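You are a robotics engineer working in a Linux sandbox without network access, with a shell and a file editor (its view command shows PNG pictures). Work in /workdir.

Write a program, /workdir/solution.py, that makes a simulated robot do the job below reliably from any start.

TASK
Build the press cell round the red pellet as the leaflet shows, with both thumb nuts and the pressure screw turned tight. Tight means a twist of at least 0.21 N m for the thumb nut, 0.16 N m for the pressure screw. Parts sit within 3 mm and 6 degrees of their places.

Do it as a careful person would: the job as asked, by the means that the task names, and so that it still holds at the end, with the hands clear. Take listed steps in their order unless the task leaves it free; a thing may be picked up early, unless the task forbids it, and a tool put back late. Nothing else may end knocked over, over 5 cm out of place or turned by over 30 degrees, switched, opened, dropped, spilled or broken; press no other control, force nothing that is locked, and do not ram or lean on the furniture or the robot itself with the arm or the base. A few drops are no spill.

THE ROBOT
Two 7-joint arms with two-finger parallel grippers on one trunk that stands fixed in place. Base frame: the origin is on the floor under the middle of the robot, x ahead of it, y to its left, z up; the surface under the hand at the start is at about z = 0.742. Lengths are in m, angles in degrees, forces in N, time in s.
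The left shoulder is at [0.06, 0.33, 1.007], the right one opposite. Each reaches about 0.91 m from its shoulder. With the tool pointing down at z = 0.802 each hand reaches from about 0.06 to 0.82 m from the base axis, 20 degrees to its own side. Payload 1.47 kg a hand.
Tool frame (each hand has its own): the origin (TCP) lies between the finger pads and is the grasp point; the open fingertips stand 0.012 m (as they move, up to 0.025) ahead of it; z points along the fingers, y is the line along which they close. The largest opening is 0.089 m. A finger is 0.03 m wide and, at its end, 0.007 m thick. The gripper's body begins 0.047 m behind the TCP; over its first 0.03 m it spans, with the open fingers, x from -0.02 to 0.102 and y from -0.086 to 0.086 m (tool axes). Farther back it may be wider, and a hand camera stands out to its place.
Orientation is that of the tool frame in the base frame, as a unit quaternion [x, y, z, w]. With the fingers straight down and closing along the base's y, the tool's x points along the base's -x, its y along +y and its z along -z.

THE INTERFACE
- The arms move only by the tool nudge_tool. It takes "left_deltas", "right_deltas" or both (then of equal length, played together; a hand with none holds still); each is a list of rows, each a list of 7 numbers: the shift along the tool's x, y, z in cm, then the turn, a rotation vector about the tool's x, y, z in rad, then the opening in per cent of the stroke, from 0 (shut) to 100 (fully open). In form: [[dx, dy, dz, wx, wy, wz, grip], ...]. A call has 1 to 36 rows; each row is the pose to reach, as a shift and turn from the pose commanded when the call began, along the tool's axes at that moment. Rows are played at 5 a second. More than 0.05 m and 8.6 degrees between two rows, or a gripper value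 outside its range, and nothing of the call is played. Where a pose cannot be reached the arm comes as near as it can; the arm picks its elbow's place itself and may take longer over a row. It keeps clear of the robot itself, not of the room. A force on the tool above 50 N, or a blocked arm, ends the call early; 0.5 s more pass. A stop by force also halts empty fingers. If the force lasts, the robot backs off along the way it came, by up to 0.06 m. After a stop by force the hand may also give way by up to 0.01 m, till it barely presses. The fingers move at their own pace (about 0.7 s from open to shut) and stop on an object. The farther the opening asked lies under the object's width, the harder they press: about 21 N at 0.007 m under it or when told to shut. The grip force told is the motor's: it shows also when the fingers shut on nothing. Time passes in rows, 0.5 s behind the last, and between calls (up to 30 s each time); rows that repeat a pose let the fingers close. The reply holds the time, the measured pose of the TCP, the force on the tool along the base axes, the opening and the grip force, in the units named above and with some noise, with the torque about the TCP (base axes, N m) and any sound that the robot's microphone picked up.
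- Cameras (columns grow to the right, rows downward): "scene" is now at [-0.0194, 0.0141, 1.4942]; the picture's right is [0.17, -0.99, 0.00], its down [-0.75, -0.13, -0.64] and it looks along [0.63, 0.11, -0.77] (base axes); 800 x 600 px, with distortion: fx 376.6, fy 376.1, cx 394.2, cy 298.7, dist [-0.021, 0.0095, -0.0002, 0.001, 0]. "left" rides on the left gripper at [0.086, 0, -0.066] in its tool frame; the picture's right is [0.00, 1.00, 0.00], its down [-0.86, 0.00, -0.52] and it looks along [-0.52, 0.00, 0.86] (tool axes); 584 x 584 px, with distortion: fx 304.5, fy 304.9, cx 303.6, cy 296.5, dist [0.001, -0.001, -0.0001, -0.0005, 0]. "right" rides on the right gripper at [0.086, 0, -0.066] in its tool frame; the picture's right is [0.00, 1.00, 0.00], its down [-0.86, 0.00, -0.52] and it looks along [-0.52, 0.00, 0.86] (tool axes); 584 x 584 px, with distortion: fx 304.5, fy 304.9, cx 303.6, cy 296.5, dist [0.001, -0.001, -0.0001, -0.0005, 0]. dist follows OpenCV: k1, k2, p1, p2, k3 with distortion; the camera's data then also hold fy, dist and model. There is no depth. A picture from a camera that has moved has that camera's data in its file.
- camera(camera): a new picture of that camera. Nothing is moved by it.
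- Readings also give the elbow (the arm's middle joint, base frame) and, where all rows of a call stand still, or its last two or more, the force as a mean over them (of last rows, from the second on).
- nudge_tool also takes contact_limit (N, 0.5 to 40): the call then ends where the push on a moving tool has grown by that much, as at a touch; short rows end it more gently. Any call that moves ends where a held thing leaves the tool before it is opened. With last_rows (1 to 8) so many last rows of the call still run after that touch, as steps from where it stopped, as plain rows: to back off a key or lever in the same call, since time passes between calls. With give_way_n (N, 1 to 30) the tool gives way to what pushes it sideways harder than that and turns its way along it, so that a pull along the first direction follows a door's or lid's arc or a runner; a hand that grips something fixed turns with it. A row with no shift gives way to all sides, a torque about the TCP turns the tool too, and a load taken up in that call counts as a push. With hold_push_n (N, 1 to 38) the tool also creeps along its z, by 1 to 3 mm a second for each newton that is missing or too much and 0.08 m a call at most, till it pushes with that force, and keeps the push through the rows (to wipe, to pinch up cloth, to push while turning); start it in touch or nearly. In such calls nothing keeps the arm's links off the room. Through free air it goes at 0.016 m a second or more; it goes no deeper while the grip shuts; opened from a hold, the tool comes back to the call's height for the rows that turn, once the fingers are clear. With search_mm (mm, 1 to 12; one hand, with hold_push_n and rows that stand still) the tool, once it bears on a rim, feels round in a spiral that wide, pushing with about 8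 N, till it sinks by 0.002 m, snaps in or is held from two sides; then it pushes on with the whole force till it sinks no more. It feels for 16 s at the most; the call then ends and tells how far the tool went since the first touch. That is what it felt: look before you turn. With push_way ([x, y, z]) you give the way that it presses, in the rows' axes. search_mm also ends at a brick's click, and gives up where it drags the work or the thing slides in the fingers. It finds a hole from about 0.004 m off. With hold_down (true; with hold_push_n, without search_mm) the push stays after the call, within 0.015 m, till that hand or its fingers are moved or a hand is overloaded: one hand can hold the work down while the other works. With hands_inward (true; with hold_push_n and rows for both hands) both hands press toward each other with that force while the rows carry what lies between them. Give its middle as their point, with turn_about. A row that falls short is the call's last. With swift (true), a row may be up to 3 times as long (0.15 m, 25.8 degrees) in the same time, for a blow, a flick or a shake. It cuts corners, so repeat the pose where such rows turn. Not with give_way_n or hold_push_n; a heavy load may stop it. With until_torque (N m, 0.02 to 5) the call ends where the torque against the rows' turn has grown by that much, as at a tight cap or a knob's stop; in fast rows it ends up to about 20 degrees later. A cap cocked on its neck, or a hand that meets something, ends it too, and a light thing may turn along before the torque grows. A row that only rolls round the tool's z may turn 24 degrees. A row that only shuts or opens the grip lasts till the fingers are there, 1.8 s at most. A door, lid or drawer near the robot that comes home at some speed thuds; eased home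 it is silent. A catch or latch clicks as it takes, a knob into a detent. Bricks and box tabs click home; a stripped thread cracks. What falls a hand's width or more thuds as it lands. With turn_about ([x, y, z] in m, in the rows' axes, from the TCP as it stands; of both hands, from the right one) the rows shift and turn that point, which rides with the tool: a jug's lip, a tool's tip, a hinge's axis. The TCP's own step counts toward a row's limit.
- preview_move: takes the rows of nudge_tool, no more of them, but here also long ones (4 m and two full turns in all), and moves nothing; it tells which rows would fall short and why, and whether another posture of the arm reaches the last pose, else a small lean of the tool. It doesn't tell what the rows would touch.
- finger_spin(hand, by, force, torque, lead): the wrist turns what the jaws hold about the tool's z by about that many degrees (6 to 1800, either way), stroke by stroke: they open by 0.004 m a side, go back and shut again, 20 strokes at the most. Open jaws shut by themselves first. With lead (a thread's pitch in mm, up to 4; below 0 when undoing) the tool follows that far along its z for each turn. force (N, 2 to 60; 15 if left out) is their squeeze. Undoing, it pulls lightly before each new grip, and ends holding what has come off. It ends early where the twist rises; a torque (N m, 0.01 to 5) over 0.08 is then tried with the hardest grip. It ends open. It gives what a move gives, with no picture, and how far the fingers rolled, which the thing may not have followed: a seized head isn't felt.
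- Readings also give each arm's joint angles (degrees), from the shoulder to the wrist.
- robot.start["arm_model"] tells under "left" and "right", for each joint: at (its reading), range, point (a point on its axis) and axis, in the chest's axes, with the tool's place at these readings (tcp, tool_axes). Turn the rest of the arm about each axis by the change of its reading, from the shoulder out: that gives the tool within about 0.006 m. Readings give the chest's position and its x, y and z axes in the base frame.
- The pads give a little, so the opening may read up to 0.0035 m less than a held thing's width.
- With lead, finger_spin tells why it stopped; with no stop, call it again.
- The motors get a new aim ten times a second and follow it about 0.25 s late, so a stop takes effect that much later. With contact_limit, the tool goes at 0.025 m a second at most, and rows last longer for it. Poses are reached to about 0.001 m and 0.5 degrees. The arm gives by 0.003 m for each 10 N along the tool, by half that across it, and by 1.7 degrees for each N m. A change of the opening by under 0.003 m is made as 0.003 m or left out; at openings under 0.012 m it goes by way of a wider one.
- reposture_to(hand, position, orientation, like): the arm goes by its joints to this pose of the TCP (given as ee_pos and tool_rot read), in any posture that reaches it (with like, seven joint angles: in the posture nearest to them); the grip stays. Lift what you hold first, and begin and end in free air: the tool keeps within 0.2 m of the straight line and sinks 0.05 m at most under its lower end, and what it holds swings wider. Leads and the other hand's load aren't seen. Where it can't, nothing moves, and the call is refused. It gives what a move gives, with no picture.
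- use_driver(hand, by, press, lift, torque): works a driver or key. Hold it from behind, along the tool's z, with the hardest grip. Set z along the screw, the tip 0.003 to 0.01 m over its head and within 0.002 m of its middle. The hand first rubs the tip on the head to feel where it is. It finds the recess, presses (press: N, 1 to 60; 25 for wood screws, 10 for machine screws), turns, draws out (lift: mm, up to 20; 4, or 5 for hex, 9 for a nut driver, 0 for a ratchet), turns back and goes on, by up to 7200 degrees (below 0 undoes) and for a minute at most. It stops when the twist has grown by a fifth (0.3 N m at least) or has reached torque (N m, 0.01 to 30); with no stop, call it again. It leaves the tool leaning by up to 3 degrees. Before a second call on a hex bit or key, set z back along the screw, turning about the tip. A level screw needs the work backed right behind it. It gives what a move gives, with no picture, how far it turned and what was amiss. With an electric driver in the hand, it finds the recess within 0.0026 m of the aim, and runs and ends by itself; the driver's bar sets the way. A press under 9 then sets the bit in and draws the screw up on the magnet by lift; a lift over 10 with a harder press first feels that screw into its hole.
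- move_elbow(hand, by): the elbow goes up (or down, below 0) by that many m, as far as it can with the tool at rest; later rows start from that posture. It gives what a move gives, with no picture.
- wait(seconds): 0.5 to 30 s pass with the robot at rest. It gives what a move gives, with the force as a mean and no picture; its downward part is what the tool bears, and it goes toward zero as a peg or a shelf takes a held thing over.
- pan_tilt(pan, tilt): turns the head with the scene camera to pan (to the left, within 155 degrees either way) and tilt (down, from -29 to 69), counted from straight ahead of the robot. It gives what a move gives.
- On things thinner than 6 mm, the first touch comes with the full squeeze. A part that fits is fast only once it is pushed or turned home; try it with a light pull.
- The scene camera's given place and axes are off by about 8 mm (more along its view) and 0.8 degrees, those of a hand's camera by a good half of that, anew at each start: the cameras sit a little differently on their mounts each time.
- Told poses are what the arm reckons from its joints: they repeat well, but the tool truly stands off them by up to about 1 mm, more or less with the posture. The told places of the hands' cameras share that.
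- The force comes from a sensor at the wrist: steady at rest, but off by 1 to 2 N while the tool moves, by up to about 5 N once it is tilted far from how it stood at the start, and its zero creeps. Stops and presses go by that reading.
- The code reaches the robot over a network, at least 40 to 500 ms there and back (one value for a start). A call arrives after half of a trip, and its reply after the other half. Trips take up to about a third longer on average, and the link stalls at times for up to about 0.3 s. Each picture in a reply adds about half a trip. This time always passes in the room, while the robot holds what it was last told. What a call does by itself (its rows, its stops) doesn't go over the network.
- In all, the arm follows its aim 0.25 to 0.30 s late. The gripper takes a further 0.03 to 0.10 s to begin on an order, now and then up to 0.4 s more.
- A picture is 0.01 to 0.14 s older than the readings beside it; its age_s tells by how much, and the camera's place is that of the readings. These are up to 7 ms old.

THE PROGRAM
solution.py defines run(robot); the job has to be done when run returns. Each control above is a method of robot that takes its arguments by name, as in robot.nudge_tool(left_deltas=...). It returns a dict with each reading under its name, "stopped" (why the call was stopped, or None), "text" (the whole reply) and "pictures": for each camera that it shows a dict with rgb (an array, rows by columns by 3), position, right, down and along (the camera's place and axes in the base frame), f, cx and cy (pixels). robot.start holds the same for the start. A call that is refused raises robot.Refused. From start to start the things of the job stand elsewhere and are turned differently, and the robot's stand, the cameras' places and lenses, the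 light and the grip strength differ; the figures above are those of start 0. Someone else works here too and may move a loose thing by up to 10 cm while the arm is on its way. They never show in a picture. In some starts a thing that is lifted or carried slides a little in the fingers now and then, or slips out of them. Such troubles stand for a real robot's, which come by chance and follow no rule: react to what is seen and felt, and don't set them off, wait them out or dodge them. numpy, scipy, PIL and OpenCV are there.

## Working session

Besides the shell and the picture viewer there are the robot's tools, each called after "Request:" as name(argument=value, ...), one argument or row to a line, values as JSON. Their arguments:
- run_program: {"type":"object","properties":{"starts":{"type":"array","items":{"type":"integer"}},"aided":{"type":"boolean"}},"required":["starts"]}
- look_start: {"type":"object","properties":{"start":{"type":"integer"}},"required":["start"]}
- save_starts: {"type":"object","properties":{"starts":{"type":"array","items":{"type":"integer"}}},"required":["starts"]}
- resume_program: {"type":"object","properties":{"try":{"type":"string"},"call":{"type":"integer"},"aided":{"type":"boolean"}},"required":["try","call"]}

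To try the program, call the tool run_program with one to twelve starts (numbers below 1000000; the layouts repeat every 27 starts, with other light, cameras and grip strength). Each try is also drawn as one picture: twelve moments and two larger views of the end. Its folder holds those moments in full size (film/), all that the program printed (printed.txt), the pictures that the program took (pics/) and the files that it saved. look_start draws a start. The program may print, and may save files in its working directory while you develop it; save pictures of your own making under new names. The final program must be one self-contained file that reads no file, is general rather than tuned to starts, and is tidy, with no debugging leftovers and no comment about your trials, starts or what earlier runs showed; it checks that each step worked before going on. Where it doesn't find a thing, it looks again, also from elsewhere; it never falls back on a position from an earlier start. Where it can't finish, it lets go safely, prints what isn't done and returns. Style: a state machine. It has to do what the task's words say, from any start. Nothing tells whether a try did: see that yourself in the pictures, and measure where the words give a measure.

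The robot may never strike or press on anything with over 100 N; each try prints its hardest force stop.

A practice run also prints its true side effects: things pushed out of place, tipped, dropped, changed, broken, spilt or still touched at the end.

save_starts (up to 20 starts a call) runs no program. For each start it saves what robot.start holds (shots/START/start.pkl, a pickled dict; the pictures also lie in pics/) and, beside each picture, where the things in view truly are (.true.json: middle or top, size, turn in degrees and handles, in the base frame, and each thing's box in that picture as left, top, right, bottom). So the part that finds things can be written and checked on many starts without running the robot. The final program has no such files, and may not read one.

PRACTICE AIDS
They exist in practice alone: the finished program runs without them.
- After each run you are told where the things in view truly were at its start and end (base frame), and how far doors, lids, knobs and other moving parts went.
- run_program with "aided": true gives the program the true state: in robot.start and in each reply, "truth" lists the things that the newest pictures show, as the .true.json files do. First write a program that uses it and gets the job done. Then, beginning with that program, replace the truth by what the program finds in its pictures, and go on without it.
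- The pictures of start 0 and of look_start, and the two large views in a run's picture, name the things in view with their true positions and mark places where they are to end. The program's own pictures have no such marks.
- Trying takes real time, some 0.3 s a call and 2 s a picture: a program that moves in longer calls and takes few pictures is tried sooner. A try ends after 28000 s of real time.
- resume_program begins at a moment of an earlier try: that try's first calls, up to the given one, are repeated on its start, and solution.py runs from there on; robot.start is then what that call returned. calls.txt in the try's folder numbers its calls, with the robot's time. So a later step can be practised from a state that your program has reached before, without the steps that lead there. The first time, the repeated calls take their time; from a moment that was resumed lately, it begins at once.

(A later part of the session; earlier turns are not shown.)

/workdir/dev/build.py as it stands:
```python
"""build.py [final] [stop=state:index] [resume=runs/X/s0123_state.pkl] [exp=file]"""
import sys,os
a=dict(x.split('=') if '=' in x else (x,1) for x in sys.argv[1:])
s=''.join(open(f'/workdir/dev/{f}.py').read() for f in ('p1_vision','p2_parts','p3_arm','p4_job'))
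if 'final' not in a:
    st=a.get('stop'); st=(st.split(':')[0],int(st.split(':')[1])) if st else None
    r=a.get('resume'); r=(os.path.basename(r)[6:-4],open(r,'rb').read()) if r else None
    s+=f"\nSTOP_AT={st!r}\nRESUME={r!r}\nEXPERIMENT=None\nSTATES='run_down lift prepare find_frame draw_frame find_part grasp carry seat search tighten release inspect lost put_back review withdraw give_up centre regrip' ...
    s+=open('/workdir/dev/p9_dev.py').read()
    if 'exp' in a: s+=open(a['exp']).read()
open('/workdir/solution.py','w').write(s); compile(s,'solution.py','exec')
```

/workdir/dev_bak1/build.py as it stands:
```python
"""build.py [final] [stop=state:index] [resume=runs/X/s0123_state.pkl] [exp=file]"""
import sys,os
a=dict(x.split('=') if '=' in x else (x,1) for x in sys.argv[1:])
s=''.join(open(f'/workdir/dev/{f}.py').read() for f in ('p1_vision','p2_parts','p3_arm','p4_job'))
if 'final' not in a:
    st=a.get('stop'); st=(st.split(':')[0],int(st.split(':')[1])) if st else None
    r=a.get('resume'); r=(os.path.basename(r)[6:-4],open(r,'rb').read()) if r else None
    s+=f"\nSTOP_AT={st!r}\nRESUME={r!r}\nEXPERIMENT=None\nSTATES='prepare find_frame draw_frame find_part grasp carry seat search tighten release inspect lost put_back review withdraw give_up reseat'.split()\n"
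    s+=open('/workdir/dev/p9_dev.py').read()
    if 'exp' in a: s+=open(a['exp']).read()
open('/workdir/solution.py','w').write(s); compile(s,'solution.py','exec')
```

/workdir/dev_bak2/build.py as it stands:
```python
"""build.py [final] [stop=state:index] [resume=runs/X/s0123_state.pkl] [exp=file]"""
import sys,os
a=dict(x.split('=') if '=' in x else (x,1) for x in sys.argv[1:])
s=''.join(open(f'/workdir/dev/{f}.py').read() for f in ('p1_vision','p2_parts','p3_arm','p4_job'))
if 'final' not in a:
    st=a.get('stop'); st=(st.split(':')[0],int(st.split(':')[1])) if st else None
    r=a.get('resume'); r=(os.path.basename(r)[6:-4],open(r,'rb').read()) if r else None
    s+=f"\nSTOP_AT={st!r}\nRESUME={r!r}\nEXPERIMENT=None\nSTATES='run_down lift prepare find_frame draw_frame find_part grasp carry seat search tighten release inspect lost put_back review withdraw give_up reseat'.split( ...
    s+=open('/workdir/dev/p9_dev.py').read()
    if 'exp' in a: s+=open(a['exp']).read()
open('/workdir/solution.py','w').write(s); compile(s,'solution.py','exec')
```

Request:
run_program(
  starts=[14,17,22,23,24,25],
  aided=true,
)

```text
start 14: the program ran to its end; ended at 1148 s after 504 calls; force stops 0; side effects: none; picture: runs/022_start14/film.png
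truly, at the start (base frame, m): press cell frame middle [0.586, 0.065, 0.809], turned -163.0 degrees; white insulator middle [0.589, 0.308, 0.753], turned -86.0 degrees; steel anvil middle [0.647, 0.374, 0.759], turned -86.0 degrees; beige sleeve middle [0.593, 0.246, 0.763], turned -86.0 degrees; blue jacket middle [0.709, 0.378, 0.758], turned -86.0 degrees; red pellet middle [0.651, 0.312, 0.751], turned -86.0 degrees; brass plunger middle [0.717, 0.254, 0.761], turned -86.0 degrees; black insulator middle [0.585, 0.37, 0.753], turned -86.0 degrees; blue bridge middle [0.704, -0.162, 0.755], turned -84.0 degrees; thick washer middle [0.635, -0.107, 0.755], turned -84.0 degrees; thick washer middle [0.642, -0.168, 0.755], turned -84.0 degrees; thumb nut middle [0.578, -0.113, 0.753], turned 96.0 degrees; thumb nut middle [0.585, -0.175, 0.753], turned 96.0 degrees; pressure screw middle [0.649, -0.23, 0.771], turned 96.0 degrees; blue lab t-shirt middle [0.485, -0.721, 0.781], its own corners (two of the hem, then the upper outer ends) [[0.621, -0.765, 0.742], [0.485, -0.739, 0.741], [0.571, -0.644, 0.743], [0.555, -0.8, 0.741]], the middle of its top edge [0.345, -0.712, 0.749], 13% lying open; towel middle [0.575, 0.632, 0.759], its own corners [[0.536, 0.559, 0.743], [0.499, 0.655, 0.743], [0.546, 0.778, 0.743], [0.709, 0.601, 0.743]], 34% lying open
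truly, at the end (base frame, m): press cell frame middle [0.494, 0.033, 0.809], turned -157.0 degrees; white insulator middle [0.494, 0.033, 0.761], turned -117.0 degrees; beige sleeve middle [0.494, 0.033, 0.792], turned -103.0 degrees; blue jacket middle [0.494, 0.033, 0.791], turned -115.0 degrees; black insulator middle [0.495, 0.034, 0.832], turned -119.0 degrees; blue bridge middle [0.494, 0.033, 0.857], turned -157.0 degrees; thumb nut middle [0.559, 0.06, 0.871], turned 92.0 degrees; thumb nut middle [0.43, 0.006, 0.871], turned 101.0 degrees; pressure screw middle [0.494, 0.033, 0.865], turned 135.0 degrees; towel middle [0.575, 0.632, 0.759], its own corners [[0.536, 0.559, 0.743], [0.499, 0.655, 0.743], [0.546, 0.778, 0.743], [0.709, 0.601, 0.743]], 34% lying open; grey piston tray middle [0.651, 0.312, 0.75], turned -86.0 degrees; blue lab t-shirt middle [0.485, -0.721, 0.781], its own corners (two of the hem, then the upper outer ends) [[0.621, -0.765, 0.742], [0.485, -0.739, 0.741], [0.571, -0.644, 0.743], [0.555, -0.8, 0.741]], the middle of its top edge [0.345, -0.712, 0.749], 13% lying open; white clamp tray middle [0.644, -0.168, 0.753], turned -84.0 degrees

start 17: the program ran to its end; ended at 1173 s after 514 calls; force stops 0; side effects: none; picture: runs/022_start17/film.png
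truly, at the start (base frame, m): press cell frame middle [0.621, -0.083, 0.809], turned -163.0 degrees; white insulator middle [0.576, 0.208, 0.753], turned -92.0 degrees; steel anvil middle [0.64, 0.268, 0.759], turned -92.0 degrees; beige sleeve middle [0.574, 0.146, 0.763], turned -92.0 degrees; blue jacket middle [0.702, 0.266, 0.758], turned -92.0 degrees; red pellet middle [0.638, 0.206, 0.751], turned -92.0 degrees; brass plunger middle [0.698, 0.142, 0.761], turned -92.0 degrees; black insulator middle [0.578, 0.27, 0.753], turned -92.0 degrees; blue bridge middle [0.702, -0.29, 0.755], turned -96.0 degrees; thick washer middle [0.646, -0.222, 0.755], turned -96.0 degrees; thick washer middle [0.64, -0.284, 0.755], turned -96.0 degrees; thumb nut middle [0.588, -0.217, 0.753], turned 84.0 degrees; thumb nut middle [0.582, -0.278, 0.753], turned 84.0 degrees; pressure screw middle [0.634, -0.346, 0.771], turned 84.0 degrees; white clamp tray middle [0.642, -0.284, 0.753], turned -96.0 degrees; towel middle [0.575, 0.532, 0.759], its own corners [[0.536, 0.46, 0.743], [0.499, 0.555, 0.743], [0.546, 0.678, 0.743], [0.709, 0.501, 0.743]], 34% lying open
truly, at the end (base frame, m): press cell frame middle [0.486, -0.04, 0.809], turned 150.0 degrees; white insulator middle [0.486, -0.04, 0.761], turned -164.0 degrees; beige sleeve middle [0.486, -0.04, 0.792], turned -151.0 degrees; blue jacket middle [0.486, -0.04, 0.791], turned -165.0 degrees; black insulator middle [0.487, -0.04, 0.832], turned -162.0 degrees; blue bridge middle [0.487, -0.04, 0.857], turned -30.0 degrees; thick washer middle [0.546, -0.075, 0.862], turned 26.0 degrees; thumb nut middle [0.426, -0.005, 0.871], turned 99.0 degrees; thumb nut middle [0.547, -0.075, 0.871], turned 84.0 degrees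; pressure screw middle [0.487, -0.04, 0.865], turned 128.0 degrees; towel middle [0.575, 0.532, 0.759], its own corners [[0.536, 0.46, 0.743], [0.499, 0.555, 0.743], [0.546, 0.678, 0.743], [0.709, 0.501, 0.743]], 34% lying open; white clamp tray middle [0.642, -0.284, 0.753], turned -96.0 degrees; grey piston tray middle [0.638, 0.206, 0.75], turned -92.0 degrees; blue lab t-shirt middle [0.486, -0.821, 0.781], its own corners (two of the hem, then the upper outer ends) [[0.622, -0.865, 0.742], [0.485, -0.839, 0.741], [0.572, -0.744, 0.743], [0.555, -0.9, 0.741]], the middle of its top edge [0.346, -0.812, 0.749], 13% lying open

start 22: the program ran to its end; ended at 1346 s after 507 calls; force stops 0; side effects: none; picture: runs/022_start22/film.png
truly, at the start (base frame, m): press cell frame middle [0.589, -0.055, 0.809], turned 163.0 degrees; white insulator middle [0.584, 0.199, 0.753], turned -91.0 degrees; steel anvil middle [0.647, 0.26, 0.759], turned -91.0 degrees; beige sleeve middle [0.583, 0.137, 0.763], turned -91.0 degrees; blue jacket middle [0.709, 0.259, 0.758], turned -91.0 degrees; red pellet middle [0.646, 0.198, 0.751], turned -91.0 degrees; brass plunger middle [0.707, 0.135, 0.761], turned -91.0 degrees; black insulator middle [0.585, 0.261, 0.753], turned -91.0 degrees; blue bridge middle [0.716, -0.26, 0.755], turned -89.0 degrees; thick washer middle [0.653, -0.199, 0.755], turned -89.0 degrees; thick washer middle [0.654, -0.261, 0.755], turned -89.0 degrees; thumb nut middle [0.595, -0.2, 0.753], turned 91.0 degrees; thumb nut middle [0.596, -0.262, 0.753], turned 91.0 degrees; pressure screw middle [0.655, -0.323, 0.771], turned 91.0 degrees; towel middle [0.575, 0.532, 0.759], its own corners [[0.536, 0.46, 0.743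], [0.499, 0.555, 0.743], [0.546, 0.678, 0.743], [0.709, 0.501, 0.743]], 34% lying open; white clamp tray middle [0.656, -0.261, 0.753], turned -89.0 degrees
truly, at the end (base frame, m): press cell frame middle [0.589, -0.055, 0.809], turned 163.0 degrees; white insulator middle [0.589, -0.055, 0.761], turned -153.0 degrees; beige sleeve middle [0.589, -0.055, 0.792], turned -166.0 degrees; blue jacket middle [0.589, -0.055, 0.791], turned -154.0 degrees; black insulator middle [0.589, -0.055, 0.832], turned -146.0 degrees; blue bridge middle [0.59, -0.055, 0.857], turned -17.0 degrees; thick washer middle [0.523, -0.034, 0.862], turned 29.0 degrees; thick washer middle [0.656, -0.076, 0.862], turned -20.0 degrees; thumb nut middle [0.656, -0.075, 0.871], turned 71.0 degrees; thumb nut middle [0.522, -0.034, 0.871], turned 96.0 degrees; pressure screw middle [0.59, -0.055, 0.865], turned 129.0 degrees; towel middle [0.575, 0.532, 0.759], its own corners [[0.536, 0.46, 0.743], [0.499, 0.555, 0.743], [0.546, 0.678, 0.743], [0.709, 0.501, 0.743]], 34% lying open; white clamp tray middle [0.656, -0.261, 0.753], turned -89.0 degrees; grey piston tray middle [0.646, 0.198, 0.75], turned -91.0 degrees; blue lab t-shirt middle [0.486, -0.821, 0.781], its own corners (two of the hem, then the upper outer ends) [[0.622, -0.865, 0.742], [0.485, -0.839, 0.741], [0.572, -0.744, 0.743], [0.555, -0.9, 0.741]], the middle of its top edge [0.346, -0.812, 0.749], 13% lying open

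start 23: the program ran to its end; ended at 1284 s after 548 calls; force stops 0; side effects: none; picture: runs/022_start23/film.png
truly, at the start (base frame, m): press cell frame middle [0.629, -0.011, 0.809], turned -9.0 degrees; white insulator middle [0.619, 0.245, 0.753], turned -89.0 degrees; steel anvil middle [0.68, 0.308, 0.759], turned -89.0 degrees; beige sleeve middle [0.619, 0.183, 0.763], turned -89.0 degrees; blue jacket middle [0.742, 0.309, 0.758], turned -89.0 degrees; red pellet middle [0.681, 0.246, 0.751], turned -89.0 degrees; brass plunger middle [0.743, 0.185, 0.761], turned -89.0 degrees; black insulator middle [0.618, 0.307, 0.753], turned -89.0 degrees; blue bridge middle [0.755, -0.22, 0.755], turned -90.0 degrees; thick washer middle [0.693, -0.158, 0.755], turned -90.0 degrees; thick washer middle [0.693, -0.22, 0.755], turned -90.0 degrees; thumb nut middle [0.635, -0.158, 0.753], turned 90.0 degrees; thumb nut middle [0.635, -0.22, 0.753], turned 90.0 degrees; pressure screw middle [0.693, -0.282, 0.771], turned 90.0 degrees; grey piston tray middle [0.681, 0.246, 0.75], turned -89.0 degrees; white clamp tray middle [0.695, -0.22, 0.753], turned -90.0 degrees
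truly, at the end (base frame, m): press cell frame middle [0.499, -0.008, 0.809], turned -8.0 degrees; white insulator middle [0.499, -0.008, 0.761], turned -146.0 degrees; beige sleeve middle [0.499, -0.008, 0.792], turned -132.0 degrees; blue jacket middle [0.499, -0.008, 0.791], turned -146.0 degrees; black insulator middle [0.499, -0.008, 0.832], turned -140.0 degrees; blue bridge middle [0.499, -0.007, 0.857], turned -8.0 degrees; thick washer middle [0.569, -0.017, 0.862], turned -116.0 degrees; thumb nut middle [0.568, -0.017, 0.871], turned 88.0 degrees; thumb nut middle [0.43, 0.002, 0.871], turned 96.0 degrees; pressure screw middle [0.499, -0.007, 0.865], turned 131.0 degrees; towel middle [0.625, 0.582, 0.759], its own corners [[0.586, 0.51, 0.743], [0.549, 0.605, 0.743], [0.596, 0.728, 0.743], [0.759, 0.551, 0.743]], 34% lying open; grey piston tray middle [0.681, 0.246, 0.75], turned -89.0 degrees; white clamp tray middle [0.695, -0.22, 0.753], turned -90.0 degrees; blue lab t-shirt middle [0.536, -0.771, 0.781], its own corners (two of the hem, then the upper outer ends) [[0.672, -0.815, 0.742], [0.535, -0.789, 0.741], [0.622, -0.694, 0.743], [0.605, -0.85, 0.741]], the middle of its top edge [0.396, -0.762, 0.749], 13% lying open

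start 24: the program ran to its end; ended at 1304 s after 530 calls; force stops 0; side effects: none; picture: runs/022_start24/film.png
truly, at the start (base frame, m): press cell frame middle [0.581, 0.004, 0.809], turned -100.0 degrees; white insulator middle [0.585, 0.27, 0.753], turned -96.0 degrees; steel anvil middle [0.653, 0.325, 0.759], turned -96.0 degrees; beige sleeve middle [0.578, 0.208, 0.763], turned -96.0 degrees; blue jacket middle [0.715, 0.318, 0.758], turned -96.0 degrees; red pellet middle [0.646, 0.263, 0.751], turned -96.0 degrees; brass plunger middle [0.701, 0.195, 0.761], turned -96.0 degrees; black insulator middle [0.592, 0.331, 0.753], turned -96.0 degrees; blue bridge middle [0.697, -0.213, 0.755], turned -88.0 degrees; thick washer middle [0.633, -0.153, 0.755], turned -88.0 degrees; thick washer middle [0.635, -0.215, 0.755], turned -88.0 degrees; thumb nut middle [0.575, -0.155, 0.753], turned 92.0 degrees; thumb nut middle [0.577, -0.217, 0.753], turned 92.0 degrees; pressure screw middle [0.638, -0.277, 0.771], turned 92.0 degrees; grey piston tray middle [0.646, 0.263, 0.75], turned -96.0 degrees; white clamp tray middle [0.637, -0.215, 0.753], turned -88.0 degrees
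truly, at the end (base frame, m): press cell frame middle [0.488, 0.01, 0.809], turned -167.0 degrees; white insulator middle [0.487, 0.01, 0.761], turned -124.0 degrees; beige sleeve middle [0.487, 0.01, 0.792], turned -118.0 degrees; blue jacket middle [0.488, 0.01, 0.791], turned -128.0 degrees; black insulator middle [0.488, 0.01, 0.832], turned -134.0 degrees; blue bridge middle [0.488, 0.01, 0.857], turned 13.0 degrees; thumb nut middle [0.419, -0.006, 0.871], turned 97.0 degrees; thumb nut middle [0.556, 0.026, 0.871], turned 94.0 degrees; pressure screw middle [0.488, 0.01, 0.865], turned 133.0 degrees; towel middle [0.575, 0.582, 0.759], its own corners [[0.536, 0.51, 0.743], [0.499, 0.605, 0.743], [0.546, 0.728, 0.743], [0.709, 0.551, 0.743]], 34% lying open; grey piston tray middle [0.646, 0.263, 0.75], turned -96.0 degrees; white clamp tray middle [0.637, -0.215, 0.753], turned -88.0 degrees; blue lab t-shirt middle [0.486, -0.771, 0.781], its own corners (two of the hem, then the upper outer ends) [[0.622, -0.815, 0.742], [0.485, -0.789, 0.741], [0.572, -0.694, 0.743], [0.555, -0.85, 0.741]], the middle of its top edge [0.346, -0.762, 0.749], 13% lying open

start 25: the program ran to its end; ended at 1380 s after 487 calls; force stops 0; side effects: none; picture: runs/022_start25/film.png
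truly, at the start (base frame, m): press cell frame middle [0.579, 0.118, 0.809], turned -78.0 degrees; white insulator middle [0.59, 0.355, 0.753], turned -92.0 degrees; steel anvil middle [0.655, 0.415, 0.759], turned -92.0 degrees; beige sleeve middle [0.588, 0.294, 0.763], turned -92.0 degrees; blue jacket middle [0.717, 0.413, 0.758], turned -92.0 degrees; red pellet middle [0.652, 0.353, 0.751], turned -92.0 degrees; brass plunger middle [0.712, 0.289, 0.761], turned -92.0 degrees; black insulator middle [0.593, 0.417, 0.753], turned -92.0 degrees; blue bridge middle [0.713, -0.127, 0.755], turned -91.0 degrees; thick washer middle [0.653, -0.064, 0.755], turned -91.0 degrees; thick washer middle [0.651, -0.126, 0.755], turned -91.0 degrees; thumb nut middle [0.595, -0.062, 0.753], turned 89.0 degrees; thumb nut middle [0.593, -0.124, 0.753], turned 89.0 degrees; pressure screw middle [0.65, -0.188, 0.771], turned 89.0 degrees; grey piston tray middle [0.652, 0.353, 0.75], turned -92.0 degrees; white clamp tray middle [0.653, -0.126, 0.753], turned -91.0 degrees
truly, at the end (base frame, m): press cell frame middle [0.49, 0.044, 0.809], turned 31.0 degrees; white insulator middle [0.49, 0.044, 0.761], turned -113.0 degrees; beige sleeve middle [0.49, 0.044, 0.792], turned -106.0 degrees; blue jacket middle [0.49, 0.044, 0.791], turned -114.0 degrees; black insulator middle [0.491, 0.044, 0.832], turned -135.0 degrees; blue bridge middle [0.49, 0.043, 0.857], turned -150.0 degrees; thick washer middle [0.43, 0.008, 0.862], turned -107.0 degrees; thumb nut middle [0.43, 0.008, 0.871], turned 97.0 degrees; thumb nut middle [0.55, 0.079, 0.871], turned 87.0 degrees; pressure screw middle [0.49, 0.043, 0.865], turned 120.0 degrees; blue lab t-shirt middle [0.486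, -0.671, 0.781], its own corners (two of the hem, then the upper outer ends) [[0.622, -0.715, 0.742], [0.485, -0.689, 0.741], [0.572, -0.594, 0.743], [0.555, -0.75, 0.741]], the middle of its top edge [0.346, -0.662, 0.749], 13% lying open; grey piston tray middle [0.652, 0.353, 0.75], turned -92.0 degrees; towel middle [0.575, 0.682, 0.759], its own corners [[0.536, 0.61, 0.743], [0.499, 0.705, 0.743], [0.546, 0.828, 0.743], [0.709, 0.651, 0.743]], 34% lying open; white clamp tray middle [0.653, -0.126, 0.753], turned -91.0 degrees
```

```bash
cd /workdir && python3 dev/summ.py 022 | grep -v '^   END\|held thing left' | sed -E 's/ was \[[^]]*\]//; s/ \| /|/g; s/^  h:.*(bridg)/  \1/' | cut -c1-170; grep -A12 '^DRAW' runs/022_start22/log.txt | head -3; grep -m3 'FIT frame' runs/022_start22/log.txt | cut -c1-100
```

```text
== 022_start14 grip 27.9 twist [(11, 0.31), (12, 0.26), (4, 0.22)]
  bridg 104.7|washe 120.7,120.5|nut 128.9,129.2|screw 103.3
  rep black insulator {'FIND_PART': 2, 'GRASP': 2}
     HOLD blue bridge 76 moved [-0.1  0.1  5. ] lean 0.1->-0.2 score 0.85 true (([-0.9,  0.2, 29.4]), 0)
== 022_start17 grip 27.9 twist [(13, 0.28), (13, 0.36), (4, 0.25)]
  bridg 103.4|washe 119.4,117.7,117.8|nut 127.6,127.5|screw 101.4
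  rep washer {'CARRY': 3, 'SEAT': 3}
     HOLD blue bridge 74 moved [-0.  0.  3.] lean 0.1->-0.0 score 0.84 true (([ 0.3, -0.2, 26.5]), 0)
     HOLD washer 90 moved [ 0.1 -0.   1.7] lean -0.0->-0.0 score 0.95 true (([-0.8, -0.7, 21.5]), 0)
     HOLD thumb nut 102 moved [0.1 0.  2. ] lean 0.1->0.1 score 0.85 true (([-0.1,  0.3, 29.6]), 0)
     HOLD thumb nut 110 moved [0.1 0.  1.8] lean -0.3->-0.3 score 0.90 true (([ 0.4,  0.1, 30. ]), 0)
     HOLD pressure screw 118 moved [ 0.2 -0.   2.1] lean 0.1->0.1 score 0.51 true (([-0.5,  0.5, 59.6]), 1)
== 022_start22 grip 25.8 twist [(21, 0.35), (24, 0.35), (4, 0.24)]
  bridg 103.7|washe 117.9,118.5|nut 127.4,126.9|screw 101.1
  rep beige sleeve {'FIND_PART': 2, 'GRASP': 2}
     HOLD blue bridge 73 moved [-0.  -0.   2.2] lean -0.0->-0.2 score 0.86 true (([ 0.8,  0.3, 26.9]), 0)
     HOLD washer 81 moved [0.1 0.  1.8] lean 0.1->0.1 score 0.60 true (([ 0.7, -0.1, 21. ]), 2)
     HOLD washer 89 moved [0.1 0.  1.7] lean 0.0->0.0 score 0.92 true (([-0.5,  0.3, 22. ]), 0)
     HOLD thumb nut 97 moved [0.1 0.  1.3] lean -0.1->-0.1 score 0.84 true (([ 1.4, -0.6, 27.6]), 0)
     HOLD thumb nut 99 moved [0.1 0.  1.5] lean -0.1->-0.1 score 0.61 true (([ 0.7,  0.8, 29.2]), 0)
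     HOLD thumb nut 105 moved [ 0.2 -0.   2.5] lean -0.1->-0.1 score 0.79 true (([ 1.3,  0.1, 29.4]), 0)
     HOLD pressure screw 113 moved [ 0.2 -0.1  2.1] lean -0.4->-0.4 score 0.59 true (([ 0.5, -0.4, 60.1]), 0)
== 022_start23 grip 21.8 twist [(11, 0.29), (45, 0.32), (4, 0.26)]
  bridg 4x 117.9..104.0|washe 120.4,120.4|nut 128.8,129.4|screw 103.6
  rep blue bridge {'CARRY': 2, 'SEAT': 2}
     HOLD red pellet 51 moved [ 0.1 -0.   1.3] lean -0.1->-0.1 score 0.44 true (([ 0.7, -0.1, 29. ]), 0)
     HOLD blue bridge 73 moved [-0.  -0.   1.9] lean -0.0->-0.2 score 0.75 true (([ 0.7, -0.4, 26.3]), 1)
     HOLD pressure screw 119 moved [0.1 0.  1.3] lean -0.1->-0.1 score 0.56 true (([ 0.7, -0.4, 60.1]), 0)
== 022_start24 grip 23.7 twist [(43, 0.31), (11, 0.32), (4, 0.25)]
  bridg 131.7,104.1|washe 118.9,120.4|nut 128.0,129.2|screw 102.0
     HOLD blue bridge 73 moved [ 0.1 -0.   1.8] lean 0.2->0.4 score 0.79 true (([ 0.2,  0.1, 25.5]), 0)
     HOLD washer 82 moved [0.1 0.  1.4] lean -0.1->-0.1 score 0.57 true (([-0.1, -0.1, 22. ]), 0)
     HOLD thumb nut 98 moved [0.1 0.  1.3] lean 0.0->0.0 score 0.81 true (([ 1. ,  0.4, 28.8]), 0)
     HOLD pressure screw 114 moved [ 0.2 -0.   1.4] lean 0.2->0.2 score 0.48 true (([-1. , -0.6, 60.8]), 0)
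== 022_start25 grip 28.0 twist [(4, 0.27), (4, 0.4), (5, 0.32)]
  bridg 105.9|washe 120.6,120.2|nut 129.3,129.5|screw 102.8
     HOLD blue bridge 77 moved [-0.5 -0.1  1.3] lean -0.0->-0.0 score 0.82 true (([ 0.3, -0. , 26.5]), 0)
     HOLD pressure screw 115 moved [-0.   0.   4.6] lean 0.0->0.0 score 0.53 true (([ 0.2,  0.2, 64.1]), 0)
  FIT frame [8, 9] [588.9 -55.  741.6] yaw163.3 tilt0.0 d [-0.1  0.1 -0.4] [ 0.   0.  -0.1] score 0.
  FIT frame [13] [589.6 -54.8 741.6] yaw163.3 tilt0.0 d [-0.6 -0.4 -0.4] [ 0.   0.  -0.1] score 0.60
  FIT frame [14, 15] [589.3 -54.9 741.7] yaw163.2 tilt0.0 d [ 0.3  0.2 -0.3] [ 0.  0. -0.] score 0.6
```

```bash
cd /workdir; wc -l dev/p*.py dev/build.py; cat dev/p1_vision.py
```

```text
  399 dev/p1_vision.py
  222 dev/p2_parts.py
  208 dev/p3_arm.py
  491 dev/p4_job.py
  120 dev/p9_dev.py
   11 dev/build.py
 1451 total
"""Builds the press cell round the red pellet, as a state machine.

Each hand camera is calibrated on its own fingers.  Things are found and
measured by fitting their outlines to the pictures, set down by touch, and
checked in a new picture before the next step of the leaflet begins.
Lengths are in m, except in the tables of shapes, which are in mm.
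"""
from collections import Counter
from contextlib import suppress
from copy import copy
from dataclasses import dataclass
from itertools import product

import cv2
import numpy as np
from scipy.spatial.transform import Rotation

MM = 0.001
UP = np.array([0.0, 0.0, 1.0])
BENCH_Z = 0.742
TRAY_FLOOR = 0.0037


# ------------------------------------------------------------------ geometry

def turn(vector_deg):
    return Rotation.from_rotvec(np.radians(vector_deg)).as_matrix()


def heading(deg):
    return np.array([np.cos(np.radians(deg)), np.sin(np.radians(deg)), 0.0])


def bearing(vector):
    return float(np.degrees(np.arctan2(vector[1], vector[0])))


def wrapped(deg, period=360.0):
    return (deg + period / 2) % period - period / 2


def apart(a, b):
    """The level distance between two points."""
    return float(np.hypot(a[0] - b[0], a[1] - b[1]))


def at_height(point, z):
    return np.array([point[0], point[1], z])


@dataclass
class Pose:
    pos: np.ndarray
    rot: np.ndarray

    @staticmethod
    def upright(pos, yaw=0.0):
        return Pose(np.array(pos, float), turn(UP * yaw))

    @property
    def yaw(self):
        return bearing(self.rot[:, 0])

    @property
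    def tilt(self):
        return float(np.degrees(np.arccos(min(1.0, abs(self.rot[2, 2])))))

    def outer(self, points):
        return np.asarray(points) @ self.rot.T + self.pos

    def inner(self, points):
        return (np.asarray(points) - self.pos) @ self.rot

    def inverse(self):
        return Pose(-self.rot.T @ self.pos, self.rot.T)

    def __matmul__(self, other):
        return Pose(self.outer(other.pos), self.rot @ other.rot)

    def moved(self, step):
        """Shifted (mm) and turned (degrees) along its own axes."""
        return self @ Pose(step[:3] * MM, turn(step[3:]))


def rays_hit_box(points, eye, box):
    """Whether the lines from the points to the eye pass through the box."""
    ray = eye - points
    ray = np.where(np.abs(ray) < 1e-9, 1e-9, ray)
    a, b = (box[0::2] - points) / ray, (box[1::2] - points) / ray
    return np.minimum(a, b).max(-1).clip(0) < np.maximum(a, b).min(-1).clip(max=1)


def rays_hit_tube(points, eye, tube):
    x, bore, radius, foot, top = tube
    ray, start = eye - points, points[:, :2] - [x, 0.0]
    rise = np.where(np.abs(ray[:, 2]) < 1e-9, 1e-9, ray[:, 2])
    a, b = (foot - points[:, 2]) / rise, (top - points[:, 2]) / rise
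    first, last = np.minimum(a, b).clip(0), np.maximum(a, b).clip(max=1)
    nearest = -(start * ray[:, :2]).sum(1) / ((ray[:, :2] ** 2).sum(1) + 1e-12)
    spans = [np.hypot(*(start + t[:, None] * ray[:, :2]).T)
             for t in (first, last, np.clip(nearest, first, last))]
    return (first < last) & (spans[2] < radius) & (np.maximum(spans[0], spans[1]) > bore)


class Shape:
    """A part's body and edges, from the middle of its underside.

    tubes: (x, bore radius, radius, foot, top); rims: round edges that show from
    above (x, radius, z); hems: those lower down; slab: (half length, half width, foot, top).
    """
    SKIN = 0.4 * MM

    def __init__(self, tubes, rims, hems=(), slab=None):
        self.tubes = np.array(tubes) * MM
        self.rims = np.array(rims) * MM
        self.rings = np.array([*rims, *hems]) * MM
        self.slab = None if slab is None else np.array(slab) * MM

    def hides(self, points, eye):
        hidden = np.zeros(len(points), bool)
        for tube in self.tubes:
            skin = self.SKIN * np.array([0, tube[1] > 0, -1, 1, -1])
            hidden |= rays_hit_tube(points, eye, tube + skin)
        if self.slab is not None:
            length, width, foot, top = self.slab + self.SKIN * np.array([-1, -1, 1, -1])
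            hidden |= rays_hit_box(points, eye, np.array([-length, length, -width, width, foot, top]))
        return hidden

    def outline(self, eye):
        """Points and directions of the edges that face the eye."""
        points, ways = [], []

        def line(a, b, spacing):
            a, b = np.array(a), np.array(b)
            count = max(2, int(np.linalg.norm(b - a) / spacing))
            points.append(np.linspace(a, b, count))
            ways.append(np.tile((b - a) / np.linalg.norm(b - a), (count, 1)))

        for x, radius, z in self.rings:
            angles = np.linspace(0, 2 * np.pi, int(16 + 2400 * radius), endpoint=False)
            cos, sin = np.cos(angles), np.sin(angles)
            points.append(np.c_[x + radius * cos, radius * sin, z + 0 * cos])
            ways.append(np.c_[-sin, cos, 0 * cos])
        for x, _, radius, foot, top in self.tubes:
            span = np.hypot(eye[0] - x, eye[1])
            if span > 2 * radius and (top - foot) * span > 0.003 * np.linalg.norm(eye):
                for side in (1, -1):
                    angle = np.arctan2(eye[1], eye[0] - x) + side * np.arccos(radius / span)
                    rim = [x + radius * np.cos(angle), radius * np.sin(angle)]
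                    line(rim + [foot + 1.5 * MM], rim + [top - 1.5 * MM], 0.0015 + (top - foot) / 40)
        if self.slab is not None:
            length, width, foot, top = self.slab
            corner = 7 * MM
            for z in (foot, top):
                for side in (1, -1):
                    line([corner - length, side * width, z], [length - corner, side * width, z], 0.004)
                    line([side * length, corner - width, z], [side * length, width - corner, z], 0.002)
        points, ways = np.vstack(points), np.vstack(ways)
        shown = ~self.hides(points, eye)
        return points[shown], ways[shown]


# ------------------------------------------------------- the hand and its camera

STROKE = 0.089
CAMERA_MOUNT = Pose(np.array([0.086, 0.0, -0.066]),
                    turn([0, -31.15, 0]) @ turn([0, 0, 90]))

# Straight edges of one finger's outline (mm, from its pad with the jaws open),
# each with the number of points that are measured on it.
FINGER_EDGES = [((-14.3, 0.0, -19.3), (-14.3, 0.0, 7.7), 14),
                ((-10.8, 0.05, 12.2), (11.2, 0.05, 12.2), 10),
                ((15.5, 2.5, 11.75), (15.5, 5.5, 11.75), 3),
                ((16.25, 6.9, 9.7), (16.25, 6.9, -1.3), 6),
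                ((8.25, 13.9, -0.3), (8.25, 13.9, -19.3), 10),
                ((8.65, 19.5, -32.9), (8.65, 29.0, -42.4), 8)]
FINGER_BOXES = np.array([(-16, 17, -0.6, 8, -28, 13), (-10, 10, 0, 15, -40, 4),
                         (-13, 14, 2, 21, -48, -22), (-13, 14, 8, 44, -62, -35)]) * MM
PALM_BOX = np.array([-22, 22, -56, 56, -150, -45]) * MM


def finger_advance(width):
    """How far the fingers stand ahead of where they are when fully open."""
    return np.sqrt(0.055 ** 2 - (width / 2 - 0.009) ** 2) - 0.04204


def tip_ahead(width):
    return 0.012 + finger_advance(width)


def finger_outline(width):
    points, ways = [], []
    for side in (1, -1):
        for a, b, count in FINGER_EDGES:
            line = np.linspace(a, b, count) * MM + [0, width / 2, finger_advance(width)]
            way = (line[-1] - line[0]) / np.linalg.norm(line[-1] - line[0])
            points.append(line * [1, side, 1])
            ways.append(np.tile(way * [side, 1, side], (count, 1)))
    return np.vstack(points), np.vstack(ways)


def hand_boxes(width):
    boxes = FINGER_BOXES + np.repeat([0, width / 2, finger_advance(width)], 2)
    return [PALM_BOX, *boxes, *(boxes[:, [0, 1, 3, 2, 4, 5]] * [1, 1, -1, -1, 1, 1])]


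def sample(image, pixels, how=cv2.INTER_LINEAR):
    flat = pixels.reshape(1, -1, 2).astype(np.float32)
    parts = [cv2.remap(image, flat[:, i:i + 30000], None, how, borderMode=cv2.BORDER_REPLICATE)
             for i in range(0, flat.shape[1], 30000)]
    return np.concatenate(parts, 1).reshape(*pixels.shape[:-1], -1)


class Picture:
    """A hand camera's picture, with the place of the tool and of the camera."""

    def __init__(self, shot, tcp, width, mount):
        self.rgb = shot["rgb"].astype(np.float32)
        self.lens = (shot["f"], shot.get("fy", shot["f"]), shot["cx"], shot["cy"],
                     *shot.get("dist", [0] * 5))
        axes = Rotation.from_matrix(np.c_[shot["right"], shot["down"], shot["along"]]).as_matrix()
        self.tool = Pose(np.array(tcp, float), axes @ CAMERA_MOUNT.rot.T)
        self.camera = self.tool @ mount
        self.width = width
        self.smooth = cv2.GaussianBlur(self.rgb, (0, 0), 0.7)
        steps = np.linalg.norm(self.smooth[:, 1:] - self.smooth[:, :-1], axis=2)
        self.grain = max(0.8, float(np.median(steps)))
        self.covers = []

    def bare(self):
        picture = copy(self)
        picture.covers = []
        return picture

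    def behind(self, things):
        """The same picture, with these things (shape, pose) known to hide what lies behind them."""
        picture = copy(self)
        picture.covers = self.covers + things
        return picture

    def to_pixels(self, points):
        """From the camera's own axes to pixels."""
        fx, fy, cx, cy, k1, k2, p1, p2, k3 = self.lens
        depth = np.maximum(points[..., 2], 0.01)
        x, y = (points[..., 0] / depth).clip(-3, 3), (points[..., 1] / depth).clip(-3, 3)
        r2 = x * x + y * y
        scale = 1 + r2 * (k1 + r2 * (k2 + r2 * k3))
        return np.stack([cx + fx * (x * scale + 2 * p1 * x * y + p2 * (r2 + 2 * x * x)),
                         cy + fy * (y * scale + 2 * p2 * x * y + p1 * (r2 + 2 * y * y))], -1)

    def project(self, points):
        return self.to_pixels(self.camera.inner(points))

    def colours(self, points):
        return sample(self.smooth, self.project(points))

    def shows(self, points):
        """Which points are in the picture, and behind neither the hand nor a known thing."""
        pixels = self.project(points)
        shown = ((pixels > 5) & (pixels < np.array(self.rgb.shape[1::-1]) - 6)).all(1)
        local, eye = self.tool.inner(points), self.tool.inner(self.camera.pos)
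        for box in hand_boxes(self.width):
            shown &= ~rays_hit_box(local, eye, box)
        for shape, pose in self.covers:
            shown &= ~shape.hides(pose.inner(points), pose.inner(self.camera.pos))
        return shown

    def edges(self, pixels, normals, reach, brightening=False):
        """The offset and strength of the likeliest edge across each outline point."""
        across = np.arange(-reach - 1.5, reach + 1.51, 0.5)
        along = normals[:, ::-1] * [1, -1]
        grid = (pixels[:, None, None] + across[:, None, None] * normals[:, None, None]
                + np.array([-1.0, 0.0, 1.0])[:, None] * along[:, None, None])
        profile = sample(self.rgb, grid, cv2.INTER_CUBIC).mean(2)
        step = profile[:, 2:] - profile[:, :-2]
        size = step.mean(2) if brightening else np.linalg.norm(step, axis=2)
        before, here, after, across = size[:, :-2], size[:, 1:-1], size[:, 2:], across[2:-2]
        peaks = here * ((here >= before) & (here > after))
        pick = np.arange(len(pixels)), np.argmax(peaks * np.exp(-0.7 * (across / reach) ** 2), 1)
        bend = np.minimum(before[pick] - 2 * here[pick] + after[pick], -1e-6)
        return across[pick[1]] + (0.25 * (before[pick] - after[pick]) / bend).clip(-0.5, 0.5), peaks[pick]

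    def agreement(self, pixels, normals):
        """For each outline point, from -1 to 1: whether an edge runs along it."""
        along = normals[:, ::-1] * [1, -1]
        power = [((sample(self.smooth, pixels + way) - sample(self.smooth, pixels - way)) ** 2).sum(1)
                 for way in (0.8 * normals, 0.8 * along)]
        return (power[0] - 3 * power[1]) / (power[0] + 3 * power[1] + (4 * self.grain) ** 2)


def with_normals(project, points, ways):
    pixels = project(points)
    along = project(points + 0.1 * MM * ways) - pixels
    along /= np.linalg.norm(along, axis=1, keepdims=True) + 1e-12
    return pixels, along[:, ::-1] * [1, -1]


def robust_step(residuals, values, spread, scale, rounds=4):
    """Least squares that discounts outliers; spread is how far each value may be from zero."""
    values, free = values.copy(), np.flatnonzero(spread)
    base = residuals(values)
    slopes = np.stack([(residuals(values + 0.01 * np.eye(len(values))[i]) - base) / 0.01 for i in free], 1)
    step = np.zeros(len(free))
    for k in range(rounds):
        weights = 1 / (1 + ((base + slopes @ step) / (scale * (2 if k == 0 else 1))) ** 2)
        prior = 1 / spread[free] ** 2
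        step = -np.linalg.solve(slopes.T @ (slopes * weights[:, None]) + np.diag(prior),
                                slopes.T @ (weights * base) + prior * values[free])
    values[free] += step
    return values


def calibrate(pictures):
    """The camera's true mount, from the fingers' outline; and the share of it that fits."""
    shifts = np.stack(np.meshgrid(*[np.arange(-20, 20.1, 1.25)] * 3), -1).reshape(-1, 3)
    votes = np.zeros(len(shifts))
    for picture in pictures:
        points, ways = finger_outline(picture.width)
        _, normals = with_normals(lambda p: picture.to_pixels(CAMERA_MOUNT.inner(p)), points, ways)
        pixels = picture.to_pixels(CAMERA_MOUNT.inner(points) - shifts[:, None] * MM)
        light = np.log(8 + picture.smooth.mean(2))
        votes += (sample(light, pixels + 3 * normals) - sample(light, pixels - 3 * normals)).clip(-0.4, 0.4).mean((1, 2))
    mounts = []
    for _ in range(5):
        best = shifts[np.argmax(votes)]
        mounts.append(refine_mount(pictures, best))
        votes[np.linalg.norm(shifts - best, axis=1) < 4] = -np.inf
    return max(mounts, key=lambda mount: mount[1])


def refine_mount(pictures, shift):
    values = np.r_[shift, np.zeros(3 + len(pictures))]
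    spread = np.r_[[25.0] * 3, [2.0] * 3, [0.6] * len(pictures)]

    def outline(values, i):
        mount = CAMERA_MOUNT.moved(values[:6])
        return with_normals(lambda p: pictures[i].to_pixels(mount.inner(p)),
                            *finger_outline(pictures[i].width + values[6 + i] * MM))

    for reach in (7, 5, 4, 3, 2, 2):
        found = []
        for i, picture in enumerate(pictures):
            pixels, normals = outline(values, i)
            offsets, strength = picture.edges(pixels, normals, reach, brightening=True)
            found.append((pixels + offsets[:, None] * normals, normals, strength > 2 * picture.grain))

        def misses(values):
            return np.concatenate([((outline(values, i)[0] - marks) * normals).sum(1)[clear]
                                   for i, (marks, normals, clear) in enumerate(found)])

        values = robust_step(misses, values, spread, reach / 5)
    return CAMERA_MOUNT.moved(values[:6]), np.sum(np.abs(misses(values)) < 0.6) / (len(pixels) * len(pictures))


# --------------------------------------------------------------- measuring things

@dataclass
class Match:
    pose: Pose
    score: float  # how well the picture's edges follow the outline, up to 1
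    share: float  # how much of the outline is in view


def fit(pictures, shape, guess, spread, reaches=(4, 2.5, 1.5)):
    """Fits a shape's outline to pictures.

    spread: how far the pose may differ from the guess along (mm) and about
    (degrees) its own axes; a zero holds that value.
    """
    spread = np.array(spread, float)
    values = np.zeros(6)

    def visible(picture, pose):
        points, ways = shape.outline(pose.inner(picture.camera.pos))
        shown = picture.shows(pose.outer(points))
        pixels, normals = with_normals(lambda p: picture.project(pose.outer(p)), points[shown], ways[shown])
        return points[shown], pixels, normals, shown.mean()

    for reach in reaches:
        found = []
        for picture in pictures:
            points, pixels, normals, _ = visible(picture, guess.moved(values))
            if len(points) >= 8:
                offsets, strength = picture.edges(pixels, normals, reach)
                clear = strength > 3 * picture.grain
                found.append((picture, points[clear], (pixels + offsets[:, None] * normals)[clear], normals[clear]))
        if sum(len(entry[1]) for entry in found) < 8:
            return Match(guess, 0.0, 0.0)

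        def misses(values):
            pose = guess.moved(values)
            return np.concatenate([((picture.project(pose.outer(points)) - marks) * normals).sum(1)
                                   for picture, points, marks, normals in found])

        values = robust_step(misses, values, spread / 2, reach / 2.5)
    pose = guess.moved(values)
    views = [(picture, *visible(picture, pose)) for picture in pictures]
    votes = [picture.agreement(pixels, normals) for picture, points, pixels, normals, _ in views if len(points)]
    return Match(pose, float(np.concatenate(votes).mean()) if votes else 0.0, max(view[4] for view in views))
```

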